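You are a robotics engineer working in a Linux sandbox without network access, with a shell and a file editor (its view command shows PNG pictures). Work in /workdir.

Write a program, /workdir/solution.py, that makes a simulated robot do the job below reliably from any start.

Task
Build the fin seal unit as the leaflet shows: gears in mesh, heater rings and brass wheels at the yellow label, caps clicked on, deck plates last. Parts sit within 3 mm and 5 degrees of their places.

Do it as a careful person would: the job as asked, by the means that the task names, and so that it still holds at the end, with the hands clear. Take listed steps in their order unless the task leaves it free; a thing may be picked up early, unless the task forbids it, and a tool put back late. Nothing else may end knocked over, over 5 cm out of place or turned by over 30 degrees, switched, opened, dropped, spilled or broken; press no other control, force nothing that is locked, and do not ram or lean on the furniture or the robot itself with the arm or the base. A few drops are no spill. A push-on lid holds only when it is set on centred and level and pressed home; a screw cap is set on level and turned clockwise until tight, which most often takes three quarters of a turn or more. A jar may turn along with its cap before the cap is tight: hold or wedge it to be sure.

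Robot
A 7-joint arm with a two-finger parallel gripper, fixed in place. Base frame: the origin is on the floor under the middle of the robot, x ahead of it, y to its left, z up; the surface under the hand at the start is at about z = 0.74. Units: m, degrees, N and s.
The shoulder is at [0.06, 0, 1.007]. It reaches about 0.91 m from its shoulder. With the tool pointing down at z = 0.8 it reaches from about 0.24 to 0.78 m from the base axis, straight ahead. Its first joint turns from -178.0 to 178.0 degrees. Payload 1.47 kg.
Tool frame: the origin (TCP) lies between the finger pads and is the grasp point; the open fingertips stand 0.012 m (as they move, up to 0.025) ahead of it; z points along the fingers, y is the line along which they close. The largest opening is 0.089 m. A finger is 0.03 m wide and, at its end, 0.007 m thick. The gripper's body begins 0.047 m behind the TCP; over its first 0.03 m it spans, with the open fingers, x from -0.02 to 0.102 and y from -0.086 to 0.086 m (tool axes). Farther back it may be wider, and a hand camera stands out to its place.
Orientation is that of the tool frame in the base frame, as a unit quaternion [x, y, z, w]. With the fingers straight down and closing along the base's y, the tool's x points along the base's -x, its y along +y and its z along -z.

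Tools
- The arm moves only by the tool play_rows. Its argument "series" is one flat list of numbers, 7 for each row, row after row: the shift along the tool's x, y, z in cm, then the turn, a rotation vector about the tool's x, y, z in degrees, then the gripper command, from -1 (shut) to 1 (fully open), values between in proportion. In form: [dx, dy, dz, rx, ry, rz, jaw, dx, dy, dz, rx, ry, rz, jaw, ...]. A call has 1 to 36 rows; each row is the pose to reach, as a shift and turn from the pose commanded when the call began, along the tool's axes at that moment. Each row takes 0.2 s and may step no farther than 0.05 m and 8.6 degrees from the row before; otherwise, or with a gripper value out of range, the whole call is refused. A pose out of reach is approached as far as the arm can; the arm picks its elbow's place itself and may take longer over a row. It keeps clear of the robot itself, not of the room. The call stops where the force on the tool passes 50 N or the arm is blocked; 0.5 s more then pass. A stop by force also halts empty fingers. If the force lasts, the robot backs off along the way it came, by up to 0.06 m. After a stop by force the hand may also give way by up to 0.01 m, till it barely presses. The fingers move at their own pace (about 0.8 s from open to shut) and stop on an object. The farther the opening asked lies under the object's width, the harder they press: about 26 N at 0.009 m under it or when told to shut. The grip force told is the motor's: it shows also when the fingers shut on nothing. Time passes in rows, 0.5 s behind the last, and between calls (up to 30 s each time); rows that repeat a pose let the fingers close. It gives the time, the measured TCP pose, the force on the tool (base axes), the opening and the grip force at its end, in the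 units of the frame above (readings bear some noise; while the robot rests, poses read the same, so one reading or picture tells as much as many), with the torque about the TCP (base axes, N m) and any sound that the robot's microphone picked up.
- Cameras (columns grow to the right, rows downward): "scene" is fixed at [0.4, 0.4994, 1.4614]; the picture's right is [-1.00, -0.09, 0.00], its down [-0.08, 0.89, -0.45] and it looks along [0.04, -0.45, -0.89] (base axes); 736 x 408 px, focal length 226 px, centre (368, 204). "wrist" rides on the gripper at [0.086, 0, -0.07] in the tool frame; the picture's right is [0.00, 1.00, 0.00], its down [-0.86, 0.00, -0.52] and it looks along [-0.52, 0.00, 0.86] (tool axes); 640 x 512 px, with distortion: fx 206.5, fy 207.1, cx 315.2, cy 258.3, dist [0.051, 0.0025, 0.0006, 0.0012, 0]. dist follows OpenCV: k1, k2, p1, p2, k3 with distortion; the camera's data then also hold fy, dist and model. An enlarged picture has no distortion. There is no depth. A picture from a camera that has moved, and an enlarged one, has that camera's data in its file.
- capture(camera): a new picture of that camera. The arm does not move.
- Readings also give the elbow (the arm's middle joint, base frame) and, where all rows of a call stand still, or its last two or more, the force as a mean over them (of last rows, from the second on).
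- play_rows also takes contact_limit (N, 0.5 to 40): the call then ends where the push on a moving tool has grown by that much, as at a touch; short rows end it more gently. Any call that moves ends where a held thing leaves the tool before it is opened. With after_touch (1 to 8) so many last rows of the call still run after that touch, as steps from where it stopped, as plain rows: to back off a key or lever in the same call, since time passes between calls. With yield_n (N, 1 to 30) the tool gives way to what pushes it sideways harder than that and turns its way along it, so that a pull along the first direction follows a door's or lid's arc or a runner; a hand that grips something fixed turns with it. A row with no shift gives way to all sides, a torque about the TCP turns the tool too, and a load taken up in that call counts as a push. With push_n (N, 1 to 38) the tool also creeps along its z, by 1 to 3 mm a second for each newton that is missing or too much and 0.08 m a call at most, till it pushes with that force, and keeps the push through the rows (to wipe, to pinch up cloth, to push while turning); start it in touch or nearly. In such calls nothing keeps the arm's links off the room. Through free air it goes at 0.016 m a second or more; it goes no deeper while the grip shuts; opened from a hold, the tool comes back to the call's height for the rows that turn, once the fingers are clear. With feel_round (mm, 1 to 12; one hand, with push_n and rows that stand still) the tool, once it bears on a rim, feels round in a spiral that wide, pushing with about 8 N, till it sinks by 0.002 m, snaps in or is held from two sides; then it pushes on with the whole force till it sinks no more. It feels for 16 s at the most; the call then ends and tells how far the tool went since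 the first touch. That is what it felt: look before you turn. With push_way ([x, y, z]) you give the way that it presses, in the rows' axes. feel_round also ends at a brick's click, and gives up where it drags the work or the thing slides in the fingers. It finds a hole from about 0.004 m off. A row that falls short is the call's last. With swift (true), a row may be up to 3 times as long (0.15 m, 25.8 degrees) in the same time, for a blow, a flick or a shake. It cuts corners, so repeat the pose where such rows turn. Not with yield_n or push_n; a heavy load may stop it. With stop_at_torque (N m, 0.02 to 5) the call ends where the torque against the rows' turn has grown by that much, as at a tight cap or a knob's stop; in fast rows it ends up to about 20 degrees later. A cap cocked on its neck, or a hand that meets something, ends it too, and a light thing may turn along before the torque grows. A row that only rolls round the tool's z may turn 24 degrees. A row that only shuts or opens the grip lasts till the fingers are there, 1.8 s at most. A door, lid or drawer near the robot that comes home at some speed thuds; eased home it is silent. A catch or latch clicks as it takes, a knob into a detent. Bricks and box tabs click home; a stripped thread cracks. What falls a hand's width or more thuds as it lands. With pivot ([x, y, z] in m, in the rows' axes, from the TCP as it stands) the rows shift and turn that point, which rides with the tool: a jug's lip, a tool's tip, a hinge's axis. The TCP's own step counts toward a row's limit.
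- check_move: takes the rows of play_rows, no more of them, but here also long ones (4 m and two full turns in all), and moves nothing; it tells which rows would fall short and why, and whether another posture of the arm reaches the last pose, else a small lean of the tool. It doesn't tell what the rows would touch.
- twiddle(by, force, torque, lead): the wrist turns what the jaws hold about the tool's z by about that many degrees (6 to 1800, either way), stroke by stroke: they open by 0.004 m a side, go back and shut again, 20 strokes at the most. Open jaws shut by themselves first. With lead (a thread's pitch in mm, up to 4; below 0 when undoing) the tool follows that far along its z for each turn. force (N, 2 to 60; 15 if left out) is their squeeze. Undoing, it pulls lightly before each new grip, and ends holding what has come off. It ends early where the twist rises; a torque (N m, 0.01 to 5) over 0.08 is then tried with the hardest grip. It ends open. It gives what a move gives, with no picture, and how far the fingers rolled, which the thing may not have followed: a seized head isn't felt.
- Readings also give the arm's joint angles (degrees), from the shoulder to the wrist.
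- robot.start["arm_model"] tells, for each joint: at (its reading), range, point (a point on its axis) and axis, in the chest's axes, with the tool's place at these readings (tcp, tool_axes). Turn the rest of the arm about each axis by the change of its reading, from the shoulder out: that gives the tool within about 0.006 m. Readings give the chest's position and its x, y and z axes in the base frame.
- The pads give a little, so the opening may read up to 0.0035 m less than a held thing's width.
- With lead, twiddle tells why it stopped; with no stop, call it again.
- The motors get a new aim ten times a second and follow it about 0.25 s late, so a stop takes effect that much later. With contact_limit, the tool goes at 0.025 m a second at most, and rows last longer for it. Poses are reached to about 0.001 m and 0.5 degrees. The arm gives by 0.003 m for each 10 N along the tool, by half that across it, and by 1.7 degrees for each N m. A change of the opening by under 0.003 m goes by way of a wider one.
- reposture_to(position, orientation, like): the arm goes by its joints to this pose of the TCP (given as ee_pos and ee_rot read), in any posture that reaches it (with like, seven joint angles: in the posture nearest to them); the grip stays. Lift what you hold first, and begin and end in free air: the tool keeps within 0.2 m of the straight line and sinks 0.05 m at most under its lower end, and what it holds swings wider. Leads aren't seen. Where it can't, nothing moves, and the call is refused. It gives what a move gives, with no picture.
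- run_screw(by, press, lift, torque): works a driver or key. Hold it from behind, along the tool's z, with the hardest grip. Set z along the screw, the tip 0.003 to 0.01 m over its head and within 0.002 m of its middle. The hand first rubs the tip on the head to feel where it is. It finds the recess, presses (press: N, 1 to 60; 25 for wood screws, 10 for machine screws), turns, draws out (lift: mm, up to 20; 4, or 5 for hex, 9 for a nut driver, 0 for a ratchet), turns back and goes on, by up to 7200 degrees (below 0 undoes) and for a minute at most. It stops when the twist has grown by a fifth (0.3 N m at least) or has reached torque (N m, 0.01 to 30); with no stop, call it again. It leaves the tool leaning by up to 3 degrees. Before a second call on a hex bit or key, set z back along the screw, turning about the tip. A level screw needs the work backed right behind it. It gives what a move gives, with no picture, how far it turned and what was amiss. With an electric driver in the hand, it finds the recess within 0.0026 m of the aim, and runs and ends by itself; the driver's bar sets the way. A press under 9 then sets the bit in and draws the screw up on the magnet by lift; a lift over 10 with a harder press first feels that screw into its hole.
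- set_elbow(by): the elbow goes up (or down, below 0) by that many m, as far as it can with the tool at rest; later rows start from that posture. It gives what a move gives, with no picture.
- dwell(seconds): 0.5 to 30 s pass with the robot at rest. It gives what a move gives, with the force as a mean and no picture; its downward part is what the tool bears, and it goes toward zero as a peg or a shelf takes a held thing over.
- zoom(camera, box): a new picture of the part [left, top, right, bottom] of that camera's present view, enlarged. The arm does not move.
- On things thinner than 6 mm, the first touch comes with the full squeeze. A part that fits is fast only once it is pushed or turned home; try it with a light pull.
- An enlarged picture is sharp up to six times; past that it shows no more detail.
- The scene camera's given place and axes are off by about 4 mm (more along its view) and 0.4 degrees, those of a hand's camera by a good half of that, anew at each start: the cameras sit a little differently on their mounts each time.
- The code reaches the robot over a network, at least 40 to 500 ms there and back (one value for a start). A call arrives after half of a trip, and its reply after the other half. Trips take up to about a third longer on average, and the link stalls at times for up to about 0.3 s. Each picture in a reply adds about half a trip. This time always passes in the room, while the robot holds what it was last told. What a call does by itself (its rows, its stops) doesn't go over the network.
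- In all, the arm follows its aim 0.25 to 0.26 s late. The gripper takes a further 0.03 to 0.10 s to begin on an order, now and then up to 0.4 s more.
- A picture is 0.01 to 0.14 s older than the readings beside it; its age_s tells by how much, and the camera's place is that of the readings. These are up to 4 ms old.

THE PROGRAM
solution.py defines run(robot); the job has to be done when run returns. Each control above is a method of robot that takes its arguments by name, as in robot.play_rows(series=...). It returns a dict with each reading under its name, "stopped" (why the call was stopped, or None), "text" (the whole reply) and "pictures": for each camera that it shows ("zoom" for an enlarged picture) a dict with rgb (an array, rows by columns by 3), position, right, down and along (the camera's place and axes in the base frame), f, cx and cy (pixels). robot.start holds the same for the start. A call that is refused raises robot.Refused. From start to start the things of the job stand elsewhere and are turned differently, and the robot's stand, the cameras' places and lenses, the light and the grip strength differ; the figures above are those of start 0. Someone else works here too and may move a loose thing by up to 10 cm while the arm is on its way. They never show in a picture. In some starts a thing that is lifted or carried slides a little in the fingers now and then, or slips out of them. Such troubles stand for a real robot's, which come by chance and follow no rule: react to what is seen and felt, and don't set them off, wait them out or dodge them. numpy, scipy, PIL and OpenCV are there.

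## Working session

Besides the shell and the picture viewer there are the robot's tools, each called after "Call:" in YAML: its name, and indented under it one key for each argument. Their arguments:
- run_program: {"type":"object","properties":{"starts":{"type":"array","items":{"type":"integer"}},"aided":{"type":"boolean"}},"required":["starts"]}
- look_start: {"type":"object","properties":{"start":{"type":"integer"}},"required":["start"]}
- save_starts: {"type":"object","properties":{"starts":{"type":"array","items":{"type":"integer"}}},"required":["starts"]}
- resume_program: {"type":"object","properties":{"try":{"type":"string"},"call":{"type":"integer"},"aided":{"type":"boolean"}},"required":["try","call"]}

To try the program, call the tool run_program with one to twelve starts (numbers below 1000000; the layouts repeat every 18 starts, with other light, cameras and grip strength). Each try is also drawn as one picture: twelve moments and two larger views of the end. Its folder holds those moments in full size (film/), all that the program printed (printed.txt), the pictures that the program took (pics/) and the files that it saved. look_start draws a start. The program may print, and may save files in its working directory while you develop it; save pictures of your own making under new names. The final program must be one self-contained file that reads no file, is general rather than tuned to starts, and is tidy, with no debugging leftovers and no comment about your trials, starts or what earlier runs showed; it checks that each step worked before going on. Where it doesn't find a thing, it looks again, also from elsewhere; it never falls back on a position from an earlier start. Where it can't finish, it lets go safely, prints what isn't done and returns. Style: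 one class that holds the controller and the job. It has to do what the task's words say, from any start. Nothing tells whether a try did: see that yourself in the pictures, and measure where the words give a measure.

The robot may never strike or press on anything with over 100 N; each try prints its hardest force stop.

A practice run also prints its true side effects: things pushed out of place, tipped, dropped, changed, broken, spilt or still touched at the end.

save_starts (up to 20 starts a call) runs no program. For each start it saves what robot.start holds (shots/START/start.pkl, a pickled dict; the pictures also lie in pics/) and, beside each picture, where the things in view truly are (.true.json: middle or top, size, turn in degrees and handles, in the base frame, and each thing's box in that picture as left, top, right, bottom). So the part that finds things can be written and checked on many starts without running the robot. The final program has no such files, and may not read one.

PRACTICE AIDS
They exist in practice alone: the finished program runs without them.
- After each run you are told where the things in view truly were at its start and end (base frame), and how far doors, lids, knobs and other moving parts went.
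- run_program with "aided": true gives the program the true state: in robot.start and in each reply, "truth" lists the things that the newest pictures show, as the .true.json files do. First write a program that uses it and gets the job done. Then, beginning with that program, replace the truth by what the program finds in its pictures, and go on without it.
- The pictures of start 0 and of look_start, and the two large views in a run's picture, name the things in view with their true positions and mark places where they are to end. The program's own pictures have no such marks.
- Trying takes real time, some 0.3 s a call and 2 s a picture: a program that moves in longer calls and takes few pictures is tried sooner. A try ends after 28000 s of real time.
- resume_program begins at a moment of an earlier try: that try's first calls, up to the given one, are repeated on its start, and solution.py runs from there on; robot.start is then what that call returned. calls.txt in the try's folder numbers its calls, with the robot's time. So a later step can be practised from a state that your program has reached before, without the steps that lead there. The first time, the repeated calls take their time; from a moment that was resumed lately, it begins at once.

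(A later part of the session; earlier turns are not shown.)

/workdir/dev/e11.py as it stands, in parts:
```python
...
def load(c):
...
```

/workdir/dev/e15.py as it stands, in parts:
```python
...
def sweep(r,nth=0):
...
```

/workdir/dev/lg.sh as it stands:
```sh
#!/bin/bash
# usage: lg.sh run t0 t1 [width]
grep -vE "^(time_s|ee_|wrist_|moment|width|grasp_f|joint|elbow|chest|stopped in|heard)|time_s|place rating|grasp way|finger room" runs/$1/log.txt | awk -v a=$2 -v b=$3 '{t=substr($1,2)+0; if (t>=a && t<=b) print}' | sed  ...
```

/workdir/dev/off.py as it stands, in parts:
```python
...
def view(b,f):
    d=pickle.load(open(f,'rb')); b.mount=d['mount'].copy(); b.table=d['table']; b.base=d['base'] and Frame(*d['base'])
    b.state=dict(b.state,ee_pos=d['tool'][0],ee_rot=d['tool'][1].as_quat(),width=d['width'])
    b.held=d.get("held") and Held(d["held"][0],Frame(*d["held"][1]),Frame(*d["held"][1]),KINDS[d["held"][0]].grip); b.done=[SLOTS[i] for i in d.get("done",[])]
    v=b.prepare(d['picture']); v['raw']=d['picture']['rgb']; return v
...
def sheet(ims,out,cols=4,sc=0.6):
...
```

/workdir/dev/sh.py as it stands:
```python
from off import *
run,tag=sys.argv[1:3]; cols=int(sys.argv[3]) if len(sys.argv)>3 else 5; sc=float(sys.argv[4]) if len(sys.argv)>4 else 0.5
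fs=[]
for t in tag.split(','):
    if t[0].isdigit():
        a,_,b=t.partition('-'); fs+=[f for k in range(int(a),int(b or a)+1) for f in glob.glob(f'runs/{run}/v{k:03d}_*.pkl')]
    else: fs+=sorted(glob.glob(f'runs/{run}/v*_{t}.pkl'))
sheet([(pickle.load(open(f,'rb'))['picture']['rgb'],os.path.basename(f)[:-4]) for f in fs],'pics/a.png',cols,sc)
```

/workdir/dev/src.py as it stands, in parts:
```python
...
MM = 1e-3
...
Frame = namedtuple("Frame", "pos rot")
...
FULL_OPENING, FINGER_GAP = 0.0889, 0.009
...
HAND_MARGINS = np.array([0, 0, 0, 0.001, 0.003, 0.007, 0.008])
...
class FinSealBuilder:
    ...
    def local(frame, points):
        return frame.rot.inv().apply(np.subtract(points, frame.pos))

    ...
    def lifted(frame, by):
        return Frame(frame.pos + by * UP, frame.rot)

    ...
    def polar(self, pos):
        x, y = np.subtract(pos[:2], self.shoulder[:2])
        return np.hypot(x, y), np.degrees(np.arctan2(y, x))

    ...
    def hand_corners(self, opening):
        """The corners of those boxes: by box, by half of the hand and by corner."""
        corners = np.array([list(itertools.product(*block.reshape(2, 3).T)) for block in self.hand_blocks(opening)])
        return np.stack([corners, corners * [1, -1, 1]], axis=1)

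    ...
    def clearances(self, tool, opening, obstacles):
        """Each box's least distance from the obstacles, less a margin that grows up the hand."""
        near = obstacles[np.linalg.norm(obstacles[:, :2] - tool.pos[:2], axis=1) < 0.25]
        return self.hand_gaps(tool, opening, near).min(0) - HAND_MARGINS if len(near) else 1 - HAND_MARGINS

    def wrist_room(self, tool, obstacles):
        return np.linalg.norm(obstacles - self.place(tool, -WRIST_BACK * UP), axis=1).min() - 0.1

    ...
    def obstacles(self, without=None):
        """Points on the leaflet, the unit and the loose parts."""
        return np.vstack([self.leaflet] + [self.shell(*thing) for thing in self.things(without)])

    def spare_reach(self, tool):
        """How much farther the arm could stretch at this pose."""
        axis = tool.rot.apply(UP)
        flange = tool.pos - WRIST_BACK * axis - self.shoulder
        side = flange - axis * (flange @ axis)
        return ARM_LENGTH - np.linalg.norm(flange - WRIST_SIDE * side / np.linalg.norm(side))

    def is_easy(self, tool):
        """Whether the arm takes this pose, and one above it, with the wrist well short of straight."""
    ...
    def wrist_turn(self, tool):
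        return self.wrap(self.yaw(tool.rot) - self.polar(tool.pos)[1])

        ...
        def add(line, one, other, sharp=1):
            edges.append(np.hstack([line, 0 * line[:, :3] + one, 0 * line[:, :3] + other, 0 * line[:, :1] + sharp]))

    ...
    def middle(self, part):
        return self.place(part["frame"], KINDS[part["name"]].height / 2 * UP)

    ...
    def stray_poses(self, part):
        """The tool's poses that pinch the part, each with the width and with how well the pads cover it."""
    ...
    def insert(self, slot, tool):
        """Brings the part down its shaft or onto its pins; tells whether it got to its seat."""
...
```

```bash
cd /workdir && python3 - <<'EOF'
import sys; sys.path.insert(0,'dev')
from off import *
ims=[]
for r,ks in (('1018',(147,148,149,150,151,152,153,154)),('1019',(140,141,142,143,144,145,149,150)),('1025',(138,139,195,196))):
    for k in ks:
        for f in glob.glob(f'runs/020_start{r}/v{k:03d}_*.pkl'): ims.append((pickle.load(open(f,'rb'))['picture']['rgb'],r+' '+os.path.basename(f)[:-4]))
sheet(ims,'pics/a.png',4,0.62)
EOF
dev/lg.sh 020_start1018 913 1020 170 | head -20; dev/lg.sh 020_start1019 874 1010 170| head -30
```

```text
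[913s p142] DROP cap True [ 27.43 -27.05 140.  ] None
[913s p142] TROUBLE dropped on purpose
[913s p142] == Slot(name='cap', xy=(-0.045, -0.025), z=0.063, turn=0) 1
[928s p146] lying cap 0.7013081 0.432 0.35 [688.07  68.45 766.65] lean 89.37 True
[944s p150] lying cap 0.6418669 0.368 0.262 [688.54  68.28 765.95] lean 96.64 True
[944s p150] nudge 30.236 [105.22  -6.65  49.89] -90.0 0.03 [  0. -50.   0.]
[965s p150] at stray [ 0.44 -0.7  -0.13] [9.8, 38.4, -1.5, 93.1, 1.3, 48.6, 16.4]
[984s p156] lying cap 0.82723546 0.442 0.576 [738.21  60.62 746.94] lean 177.896 True
[984s p156] TROUBLE the fingers cannot get at the cap
[984s p156] == Slot(name='cap', xy=(-0.045, -0.025), z=0.063, turn=0) 2
[1007s p160] lying cap 0.68239933 0.347 0.633 [738.17  60.49 746.47] lean 179.881 True
[874s p135] DROP green wheel True [-45.38  26.77 140.  ] None
[874s p135] TROUBLE dropped on purpose
[874s p135] == Slot(name='green wheel', xy=(-0.045, 0.025), z=0.05, turn=0) 1
[887s p139] lying green wheel 0.31499633 0.123 0.562 [631.59 -98.06 777.66] lean 43.583 True
[904s p143] lying green wheel 0.3629977 0.178 0.542 [631.21 -98.27 777.37] lean 44.169 True
[904s p143] nudge 25.277 [-23.36  48.94  61.15] 285.0 0.0 [ 12.94 -48.3    0.  ]
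[924s p143] at stray [0.67 0.47 0.77] [3.4, 40.4, -14.6, 89.0, 12.1, 52.1, 151.9]
[927s p144]    stopped: row 2: touch heard None F [2.1, -0.4, 0.3] [634.7 -96.  802.4] [4.1, 33.5, -15.8, 100.5, 12.0, 47.1, 149.9]
[941s p149] lying green wheel 0.51561177 0.334 0.42 [ 611.46 -108.17  780.17] lean 88.154 True
[941s p149] pinch 533 -20.277 room 3.5 width 0.013 turn 92.927 x,y up [0.   1.85] miss, gap [60.  0.]
[956s p149] at stray [-0.5   0.7  -0.63] [-17.7, 26.5, 7.3, 107.9, -4.3, 44.1, -90.1]
[957s p150] gripped 0.013 28.0 [1.1, -0.3, -0.4] [0.04, 0.0, -0.01] [-0.53  0.49 -0.14]
[959s p150]    stopped: row 2: touch heard None F [2.3, -0.3, -0.4] [ 609.5 -107.5  819.3] [-17.8, 26.3, 7.3, 108.2, -4.3, 43.8, -89.9]
[960s p150] TROUBLE the green wheel is caught
[960s p150] == Slot(name='green wheel', xy=(-0.045, 0.025), z=0.05, turn=0) 2
[974s p154] lying green wheel 0.48914403 0.399 0.399 [ 611.   -108.66  780.68] lean 88.815 True
[990s p158] lying green wheel 0.5796543 0.474 0.433 [ 611.16 -108.52  779.89] lean 87.474 True
[990s p158] pinch 537 -20.379 room 3.5 width 0.013 turn -88.052 x,y up [ 0.   -2.53] miss, gap [60.  0.]
[1010s p158] at stray [ 0.94  0.49 -0.34] [0.1, 26.6, -12.2, 108.3, 8.2, 43.5, 82.7]
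```

View /workdir/pics/a.png

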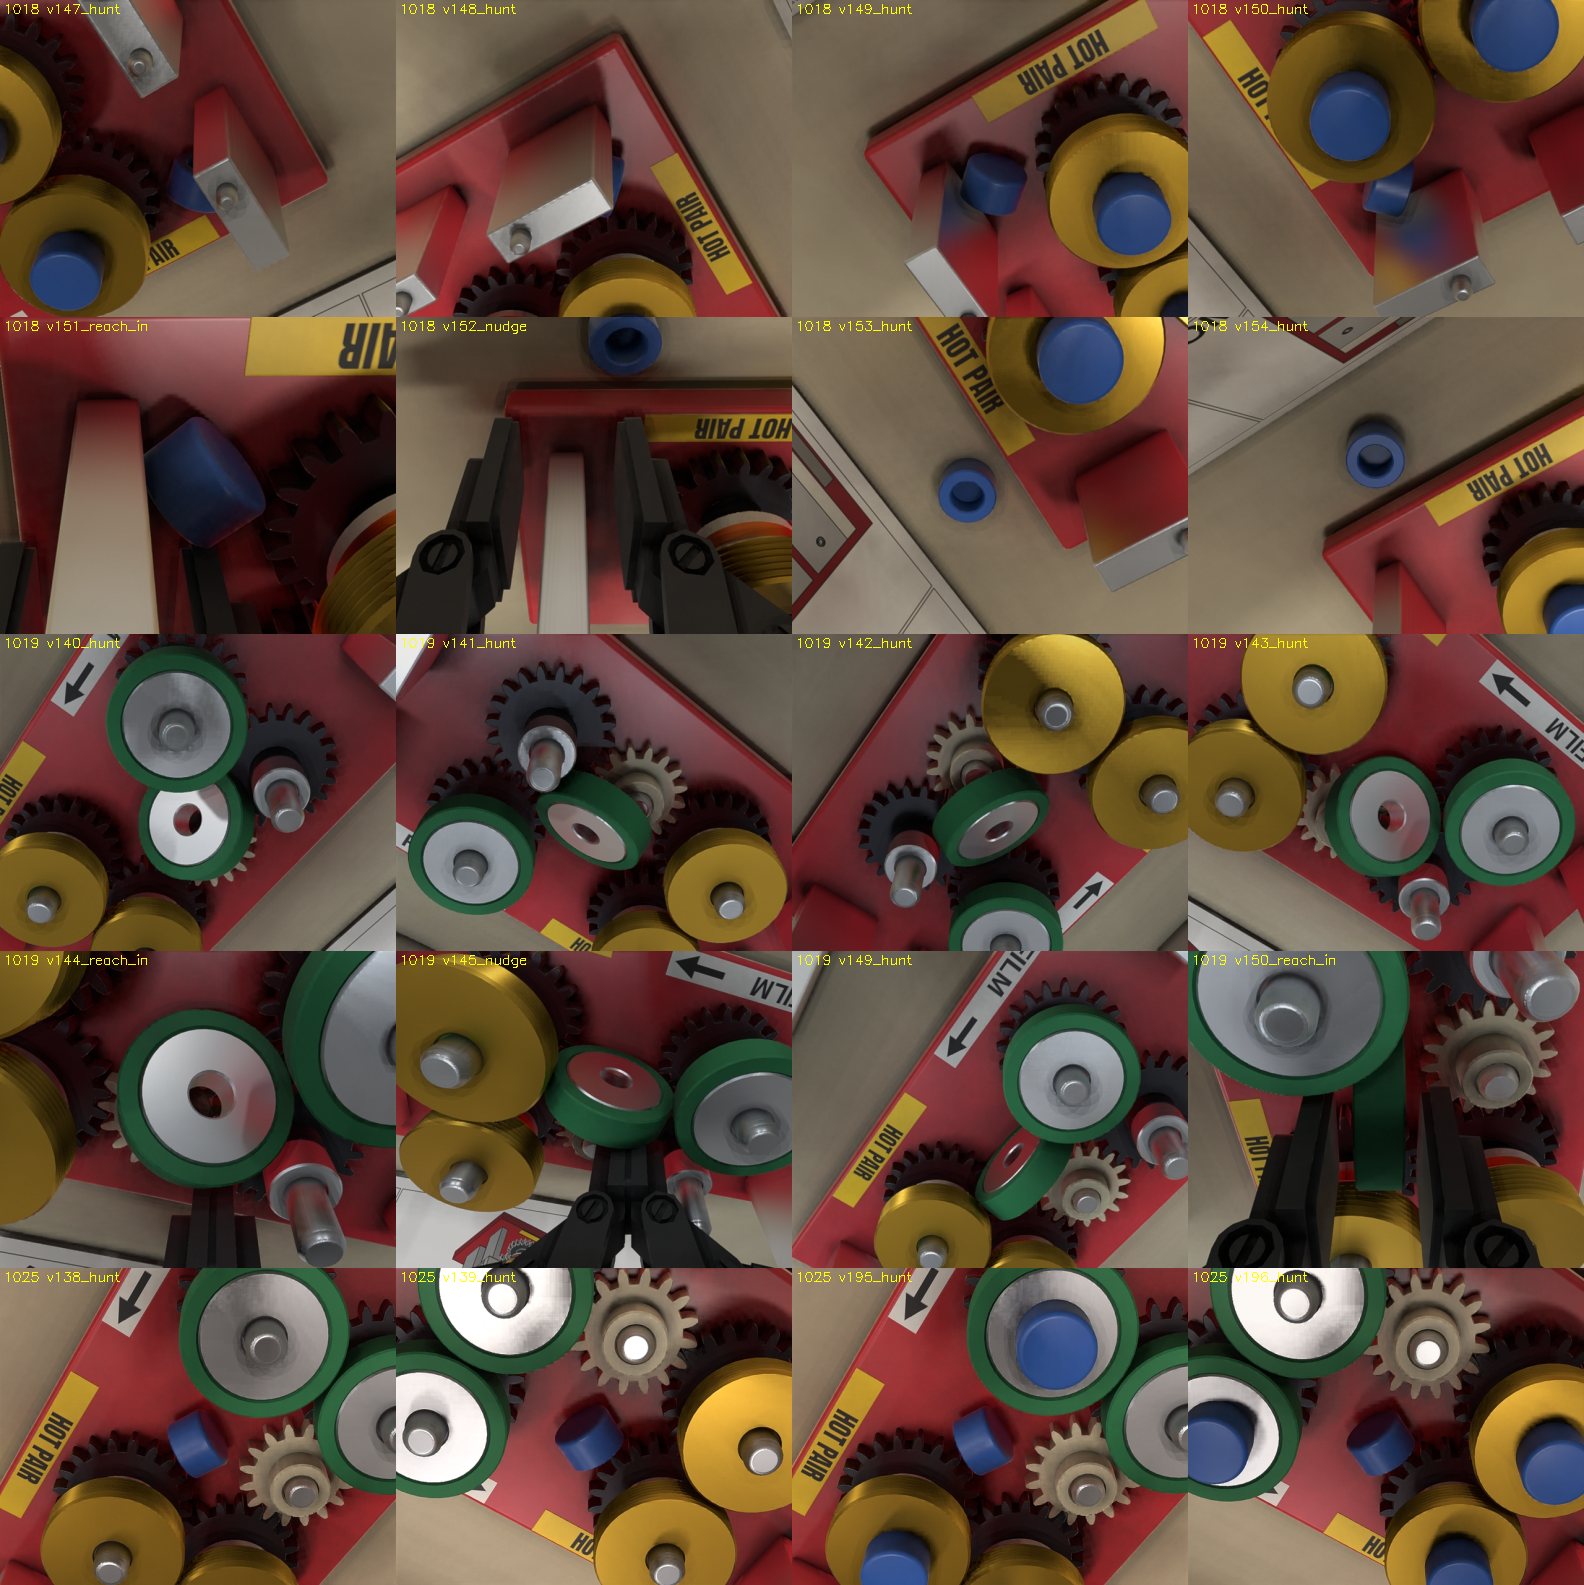

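```bash
cd /workdir && cat > dev/e23.py <<'EOF'
import sys,re,glob,numpy as np
n=0
for f in sorted(glob.glob('runs/0[012]*/log.txt')):
    L=[l.rstrip() for l in open(f) if re.match(r'\[\d+s',l)]
    cal=[l for l in L if 'calibrated' in l]
    if not cal: continue
    n+=1; nums=lambda s:[float(x) for x in re.findall(r'-?\d+\.?\d*',s)]
    c=nums(cal[0].split('calibrated')[1]); yaw=np.radians(c[4]); tg=0
    for i,l in enumerate(L):
        if 'gripped' in l: tg=nums(l)[0]; ig=i
        if 'TROUBLE' in l and ('slipped' in l or 'badly' in l):
            st=[m for m in L[i-3:i] if 'stopped' in m and 'left the tool' in m]; s=''
            if st:
                p=nums(st[-1].split('F [')[1])[3:6]; d=np.array(p[:2])-c[1:3]; s='at base xy %.0f %.0f z %.0f'%(np.cos(yaw)*d[0]+np.sin(yaw)*d[1],-np.sin(yaw)*d[0]+np.cos(yaw)*d[1],p[2]-740)
            print(f.split('/')[1],l[:62],'| %ds after grip'%(nums(l)[0]-tg),s,'after hold' if any(' hold ' in m for m in L[ig:i]) else '')
print(n)
EOF
python3 dev/e23.py
```

```text
011_start40 [699s p128] TROUBLE the cap slipped out of the fingers | 8s after grip at base xy 339 -188 z 79 
012_start36 [191s p33] TROUBLE the steel gear slipped out of the fingers | 2s after grip  
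012_start39 [444s p89] TROUBLE the brass wheel slipped out of the fingers | 2s after grip at base xy -355 135 z 141 
012_start41 [518s p93] TROUBLE the brass wheel slipped out of the fingers | 4s after grip at base xy 147 -42 z 139 
012_start41 [884s p163] TROUBLE the deck plate slipped out of the fingers | 2s after grip  
012_start43 [486s p87] TROUBLE the green wheel slipped out of the fingers | 4s after grip at base xy -145 65 z 135 
012_start47 [76s p15] TROUBLE the steel gear slipped out of the fingers | 2s after grip at base xy -197 -250 z 142 
012_start48 [178s p37] TROUBLE the steel gear slipped out of the fingers | 2s after grip at base xy 193 11 z 141 
014_start1001 [305s p56] TROUBLE the steel gear slipped out of the fingers | 2s after grip at base xy -287 -76 z 140 
014_start1002 [418s p68] TROUBLE the spacer slipped out of the fingers | 2s after grip  
014_start1004 [201s p33] TROUBLE the steel gear slipped out of the fingers | 3s after grip at base xy -211 -85 z 140 
014_start1007 [110s p21] TROUBLE the steel gear slipped out of the fingers | 7s after grip at base xy 45 24 z 141 
014_start1011 [431s p72] TROUBLE the brass wheel slipped out of the fingers | 5s after grip at base xy -148 -2 z 140 
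016_start57 [620s p96] TROUBLE the brass wheel slipped out of the fingers | 2s after grip at base xy -355 136 z 142 
016_start60 [612s p97] TROUBLE the brass wheel sits badly in the fingers | 23s after grip  after hold
016_start62 [717s p103] TROUBLE the cap slipped out of the fingers | 5s after grip at base xy -47 19 z 139 
016_start65 [158s p26] TROUBLE the steel gear slipped out of the fingers | 3s after grip at base xy -182 -74 z 139 
016_start65 [823s p125] TROUBLE the cap slipped out of the fingers | 5s after grip at base xy -95 -25 z 139 
018_start1016 [1597s p207] TROUBLE the deck plate slipped out of the fingers | 4s after grip at base xy -179 26 z 140 
018_start1016 [1667s p213] TROUBLE the deck plate slipped out of the fingers | 6s after grip at base xy -101 8 z 140 
020_start1019 [717s p109] TROUBLE the brass wheel sits badly in the fingers | 23s after grip  after hold
020_start1023 [172s p24] TROUBLE the steel gear slipped out of the fingers | 2s after grip at base xy -179 -111 z 140 
020_start1025 [124s p19] TROUBLE the steel gear slipped out of the fingers | 2s after grip  
020_start1025 [238s p35] TROUBLE the steel gear slipped out of the fingers | 2s after grip  
020_start1025 [319s p47] TROUBLE the steel gear slipped out of the fingers | 1s after grip  
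020_start1025 [713s p101] TROUBLE the brass wheel sits badly in the fingers | 27s after grip  after hold
46
```

```bash
cd /workdir && dev/lg.sh 020_start1023 569 1160 150 | grep -v "stopped\|mend\|posture\|sight\| over \|  down" | head -70
```

```text
[569s p73] DROP spacer True [-76.41 -43.68 140.  ] None
[569s p73] TROUBLE dropped on purpose
[569s p73] == Slot(name='spacer', xy=(-0.045, -0.025), z=0.036, turn=0) 1
[618s p88] map [('deck ', 0.88, 473, -65), ('deck ', 0.86, 386, -14), ('brass', 1.0, 653, -395), ('brass', 1.0, 402, -350), ('green', 0.97, 496, -337)
[618s p88] suspects [[   0.49  323.9  -544.1   750.29]
[645s p92] lying spacer 0.49492812 0.141 0.277 [ 318.28 -302.16  758.94] lean 89.478 True
[645s p92] lying spacer 0.48279807 0.138 0.25 [ 318.08 -332.96  757.98] lean 89.756 True
[645s p92] lying spacer 0.47935808 0.152 0.244 [ 317.35 -377.72  749.33] lean 89.612 True
[645s p92] lying spacer 0.47030208 0.145 0.243 [ 317.18 -413.24  749.34] lean 89.069 True
[701s p100] lying spacer 0.33598867 0.039 0.328 [317.83 283.87 761.28] lean 89.846 True
[701s p100] lying spacer 0.33070707 0.068 0.299 [317.78 234.99 749.35] lean 89.69 True
[701s p100] lying spacer 0.3238137 0.041 0.292 [317.63 188.05 761.31] lean 89.921 True
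[735s p107] map [('deck ', 0.9, 473, -65), ('deck ', 0.89, 386, -14), ('brass', 1.0, 653, -395), ('brass', 1.0, 401, -352), ('green', 0.97, 496, -337)
[735s p107] suspects [[   0.39  323.9  -260.1   750.29]
[788s p115] lying spacer 0.35180897 0.031 0.289 [318.18 289.66 760.71] lean 88.806 True
[788s p115] lying spacer 0.33175355 0.018 0.293 [318.17 265.61 759.82] lean 89.557 True
[788s p115] lying spacer 0.32724038 0.037 0.261 [318.21 212.71 756.89] lean 89.791 True
[788s p115] lying spacer 0.31278753 0.029 0.25 [317.59 142.8  749.35] lean 89.156 True
[823s p119] lying spacer 0.31587264 0.011 0.211 [321.24 176.64 756.13] lean 89.368 True
[840s p121] measured spacer 0.733 [786.43 304.83 739.29] 0.0 moved [1.22 0.26 0.  ]
[845s p121] gripped 0.021 28.1 [-0.9, -0.3, -0.1] [-0.01, 0.01, 0.0] [ 0.44 -0.39 -0.33]
[856s p121] put down [686.26 265.08 739.19] lean 0.076 gap 0.0 left [ 0.1   0.41 -0.1 ] [13.7, 47.9, 19.3, 87.8, -61.7, 43.4, 97.7]
[868s p124] measured spacer 0.947 [685.84 266.21 739.29] 0.0 moved [ 0.96 -0.41  0.  ]
[873s p124] gripped 0.021 27.7 [0.4, -0.3, 0.1] [-0.04, 0.01, 0.0] [ 0.42  0.25 -0.65]
[877s p125] base 0.769 [0.08 0.09 0.  ] -0.064
[880s p126] hold 0.964 [ 0.63  0.01 -0.01] [-0. -0. -0.] w 0.021
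[880s p126] hold 0.952 [ 0.86  0.01 -0.25] [ 0.    0.03 -0.  ] w 0.021
[898s p127] hold 0.964 [ 0.3   0.12 -0.02] [0. 0. 0.] w 0.021
[898s p127] hold 0.963 [ 0.97  0.13 -0.69] [-0.    0.17 -0.  ] w 0.021
[917s p128] hold 0.952 [ 0.58 -0.24 -0.02] [ 0. -0. -0.] w 0.021
[917s p128] hold 0.964 [ 1.18 -0.26 -0.67] [ 0.   -0.01 -0.  ] w 0.021
[935s p128] TROUBLE the spacer does not go home
[935s p128] == Slot(name='spacer', xy=(-0.045, -0.025), z=0.036, turn=0) 2
[944s p128] put down [481.98 123.22 739.41] lean 0.115 gap 0.0 left [ 0.05 -0.92  0.12] [-11.9, 17.6, 27.2, 135.1, -15.8, 30.0, 102.7]
[998s p144] map [('deck ', 0.91, 473, -65), ('deck ', 0.89, 386, -14), ('brass', 1.0, 653, -395), ('brass', 1.0, 401, -351), ('green', 0.98, 582, -244
[998s p144] suspects [[   0.39  323.9  -392.1   750.29]
[1056s p156] lying spacer 0.3059928 -0.001 0.216 [ 316.14 -301.06  756.59] lean 69.646 True
[1079s p163] map [('deck ', 0.91, 473, -65), ('deck ', 0.89, 386, -14), ('brass', 1.0, 653, -395), ('brass', 1.0, 401, -351), ('green', 0.98, 582, -24
[1079s p163] suspects [[   0.43  327.9  -168.1   750.29]
[1111s p167] lying spacer 0.32344654 0.2 0.367 [828.77  56.85 805.24] lean 78.556 True
[1130s p171] lying spacer 0.4608456 0.174 0.329 [833.74  59.98 793.51] lean 72.906 True
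[1130s p171] lying spacer 0.37793648 0.093 0.297 [869.26  64.82 804.97] lean 73.134 True
[1130s p171] lying spacer 0.3162741 0.132 0.308 [804.16  59.61 795.54] lean 73.294 True
[1130s p171] pinch 192 13.655 room 3.5 width 0.022 turn 96.468 x,y up [-26.05  28.55] miss, gap [15.95  0.23]
[1156s p171] at stray [ 0.34 -0.14 -0.06] [10.3, 57.3, 1.5, 67.4, -53.7, 39.3, -45.2]
[1158s p172] gripped 0.0 20.7 [0.4, 1.5, 0.0] [0.02, 0.02, -0.02] [ 0.37 -0.27 -0.03]
[1158s p172] TROUBLE the spacer is not between the fingers
[1158s p172] == Slot(name='spacer', xy=(-0.045, -0.025), z=0.036, turn=0) 3
```

```bash
cd /workdir && python3 dev/sh.py 020_start1023 78-79,82-83,88-89,94-95,100-101,106-107,120-128,130-132 6 0.42
```

```text
(no output)
```

View /workdir/pics/a.png

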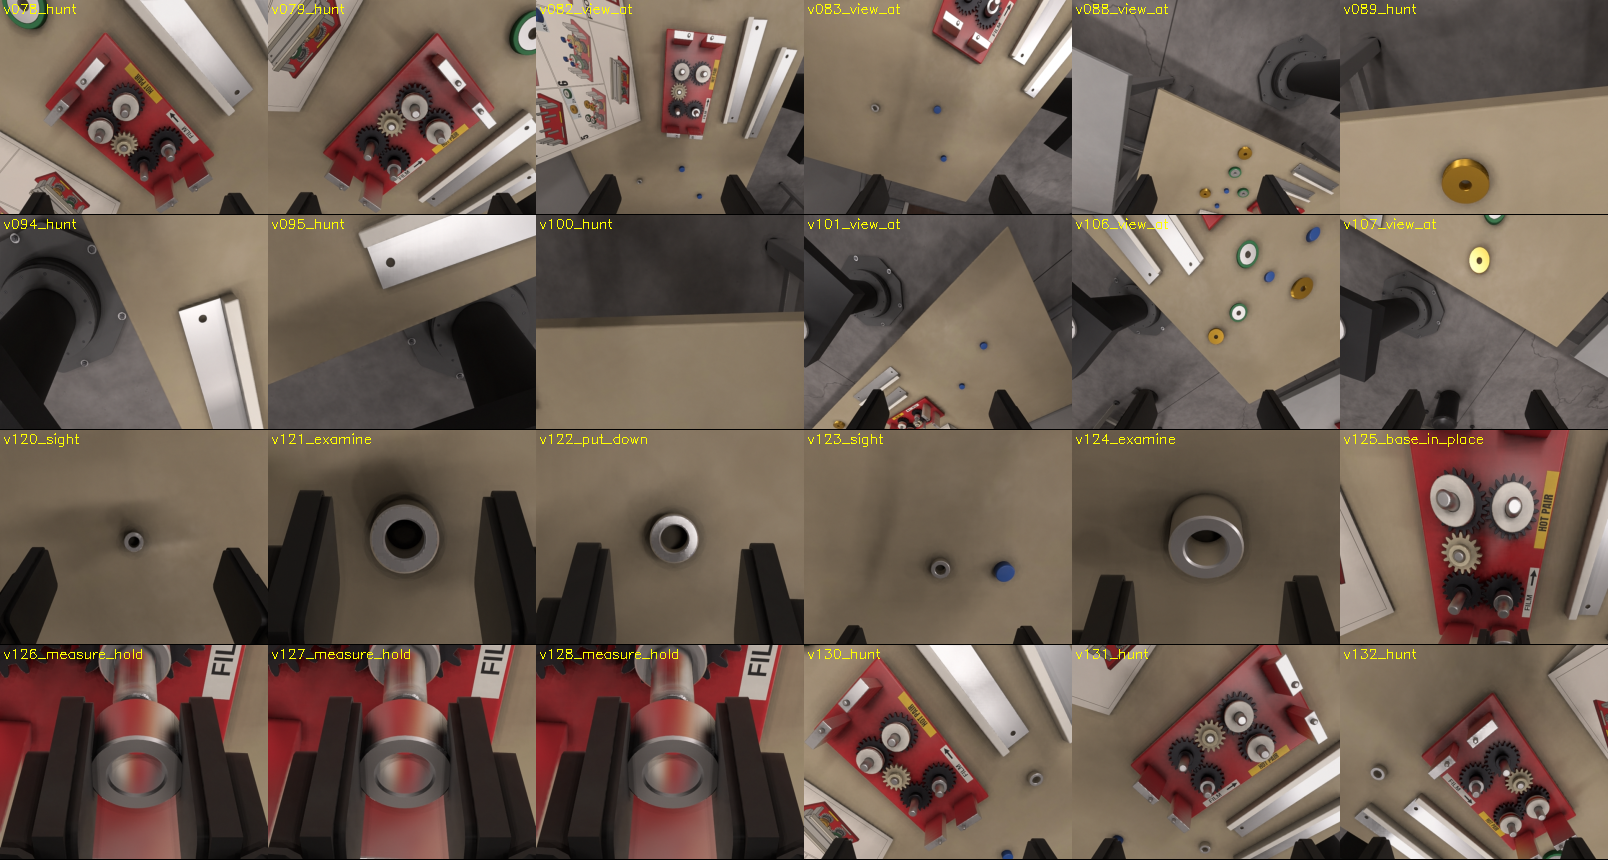

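```bash
cd /workdir && cat dev/e15.py; cat > dev/e24.py <<'EOF'
from e15 import *
r='runs/020_start1018'; b,_=sweep(r)
vs=[view(b,glob.glob(f'{r}/v{k:03d}_*')[0]) for k in range(153,157)]
d=pickle.load(open(glob.glob(f'{r}/v157_*')[0],'rb')); b.loose=[dict(p,frame=Frame(*p['frame'])) for p in d['loose']]
p=[p for p in b.loose if p.get('stray')][0]; print(b.local(b.base,b.middle(p))*1000, b.polar(b.middle(p)))
L=b.local(b.base,b.leaflet)*1000; print(L[[0,18,-19,-1]])
ob=b.obstacles(p); rows=[]
for tool,w,cover in b.stray_poses(p):
    lowest = (b.hand_corners(w) @ tool.rot.as_matrix()[2]).min(axis=(1, 2)) + tool.pos[2]
    if (lowest-HAND_MARGINS).min()>b.table+MM:
        c=b.clearances(tool,w+FINGER_GAP,ob)*1000
        rows.append((round(c.min(),1),c.argmin(),b.is_easy(tool),round(b.spare_reach(tool)*1000),round(b.spare_reach(b.lifted(tool,.06))*1000),round(b.wrist_turn(tool)),np.round(np.degrees(np.arcsin(tool.rot.as_matrix()[2,:2]))).tolist(),round(b.wrist_room(tool,ob)*1000),round(b.clearances(tool,w+FINGER_GAP,b.leaflet).min()*1000)))
seen=set()
for x in sorted(rows,key=lambda x:-x[0]):
    k=(x[5],str(x[6]))
    if k not in seen and len(seen)<25: seen.add(k); print(*x)
EOF
python3 dev/e24.py 2>&1 | tail -32
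```

```text
from off import *
def sweep(r,nth=0):
    b=make(); b.log=io.StringIO(); fs=sorted(glob.glob(r+'/v*_view_at.pkl')); groups=[]
    for f in fs:
        n=int(os.path.basename(f)[1:4])
        if groups and n==groups[-1][-1][0]+1: groups[-1].append((n,f))
        else: groups.append([(n,f)])
    st=sorted(glob.glob(r+'/pics/000_wrist.png'))
    if st: b.tone=np.median(b.hue(np.array(Image.open(st[0]).convert('RGB'))[470:505,200:440]),axis=(0,1))+[0.06,0.16]
    views=[]
    for n,f in groups[min(nth,len(groups)-1)]:
        views.append(view(b,f))
    b.digest(views,b.base is None); return b,views
if __name__=='__main__':
    ims=[]
    for r in sorted(glob.glob('runs/'+sys.argv[1])):
        b,views=sweep(r); im=np.dstack([b.bare*200]*3).astype(np.uint8)
        if 1: im[...,2]=b.tabletop*255; print(r[-2:],' '.join(p['name'][:3]+'%d'%(100*p['score']) for p in b.loose),flush=True)
        else:
            rim=cv2.convexHull(cv2.findNonZero(b.bare.astype(np.uint8)))[:,0]; cv2.polylines(im,[rim],True,(255,0,0),2)
        ims.append((im[::-1].copy(),r[-7:]))
    sheet(ims,'pics/a.png',4,0.62)
[ 85.87429107 -88.20139649   8.19780081] (np.float64(0.6807208929470112), np.float64(5.117900733821361))
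[[ 315.79470691 -117.04385873    1.25956182]
 [ 320.2571108  -265.47679629  271.25956182]
 [ -98.80466802 -129.50813987    1.25956182]
 [ -94.34226413 -277.94107743  271.25956182]]
-1.2 5 False -11 -16 157 [10.0, 0.0] 23 3
-1.9 5 False -23 -27 172 [10.0, 0.0] 15 2
-2.1 0 False -7 -12 171 [10.0, 0.0] 30 16
-2.3 0 False -4 -9 156 [10.0, 0.0] 31 11
-2.9 0 False -5 -10 -158 [10.0, 0.0] 36 2
-3.0 6 False -12 -17 -159 [10.0, 0.0] 29 -3
-3.0 0 False 1 -4 141 [10.0, 0.0] 34 4
-3.1 5 True 32 28 -83 [0.0, -0.0] 64 -3
-3.4 5 False -15 -20 -174 [10.0, 0.0] 24 -1
-3.4 5 False -7 -12 -173 [10.0, 0.0] 32 7
-3.4 0 False 4 -1 127 [10.0, 0.0] 33 -2
-3.4 0 True 9 4 126 [10.0, 0.0] 39 1
-3.5 4 True 28 24 96 [10.0, 0.0] 54 5
-3.9 5 True 11 7 112 [10.0, 0.0] 37 -3
-3.9 5 True 18 13 111 [10.0, 0.0] 46 4
-4.0 4 True 38 34 81 [10.0, 0.0] 62 7
-4.0 4 True 38 34 -99 [-10.0, -0.0] 62 7
-4.2 6 False -56 -61 171 [20.0, 0.0] -16 -4
-4.2 6 False -5 -10 142 [10.0, 0.0] 27 -4
-4.6 5 False -6 -11 -144 [10.0, -0.0] 36 -3
-4.7 4 True 39 35 82 [10.0, 0.0] 61 7
-4.7 4 True 39 35 -98 [-10.0, -0.0] 61 7
-4.8 4 True 26 22 97 [10.0, 0.0] 51 3
-5.7 5 True 28 24 -84 [-10.0, -0.0] 54 -6
-6.5 5 True 26 22 -83 [-10.0, -0.0] 51 -7
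```

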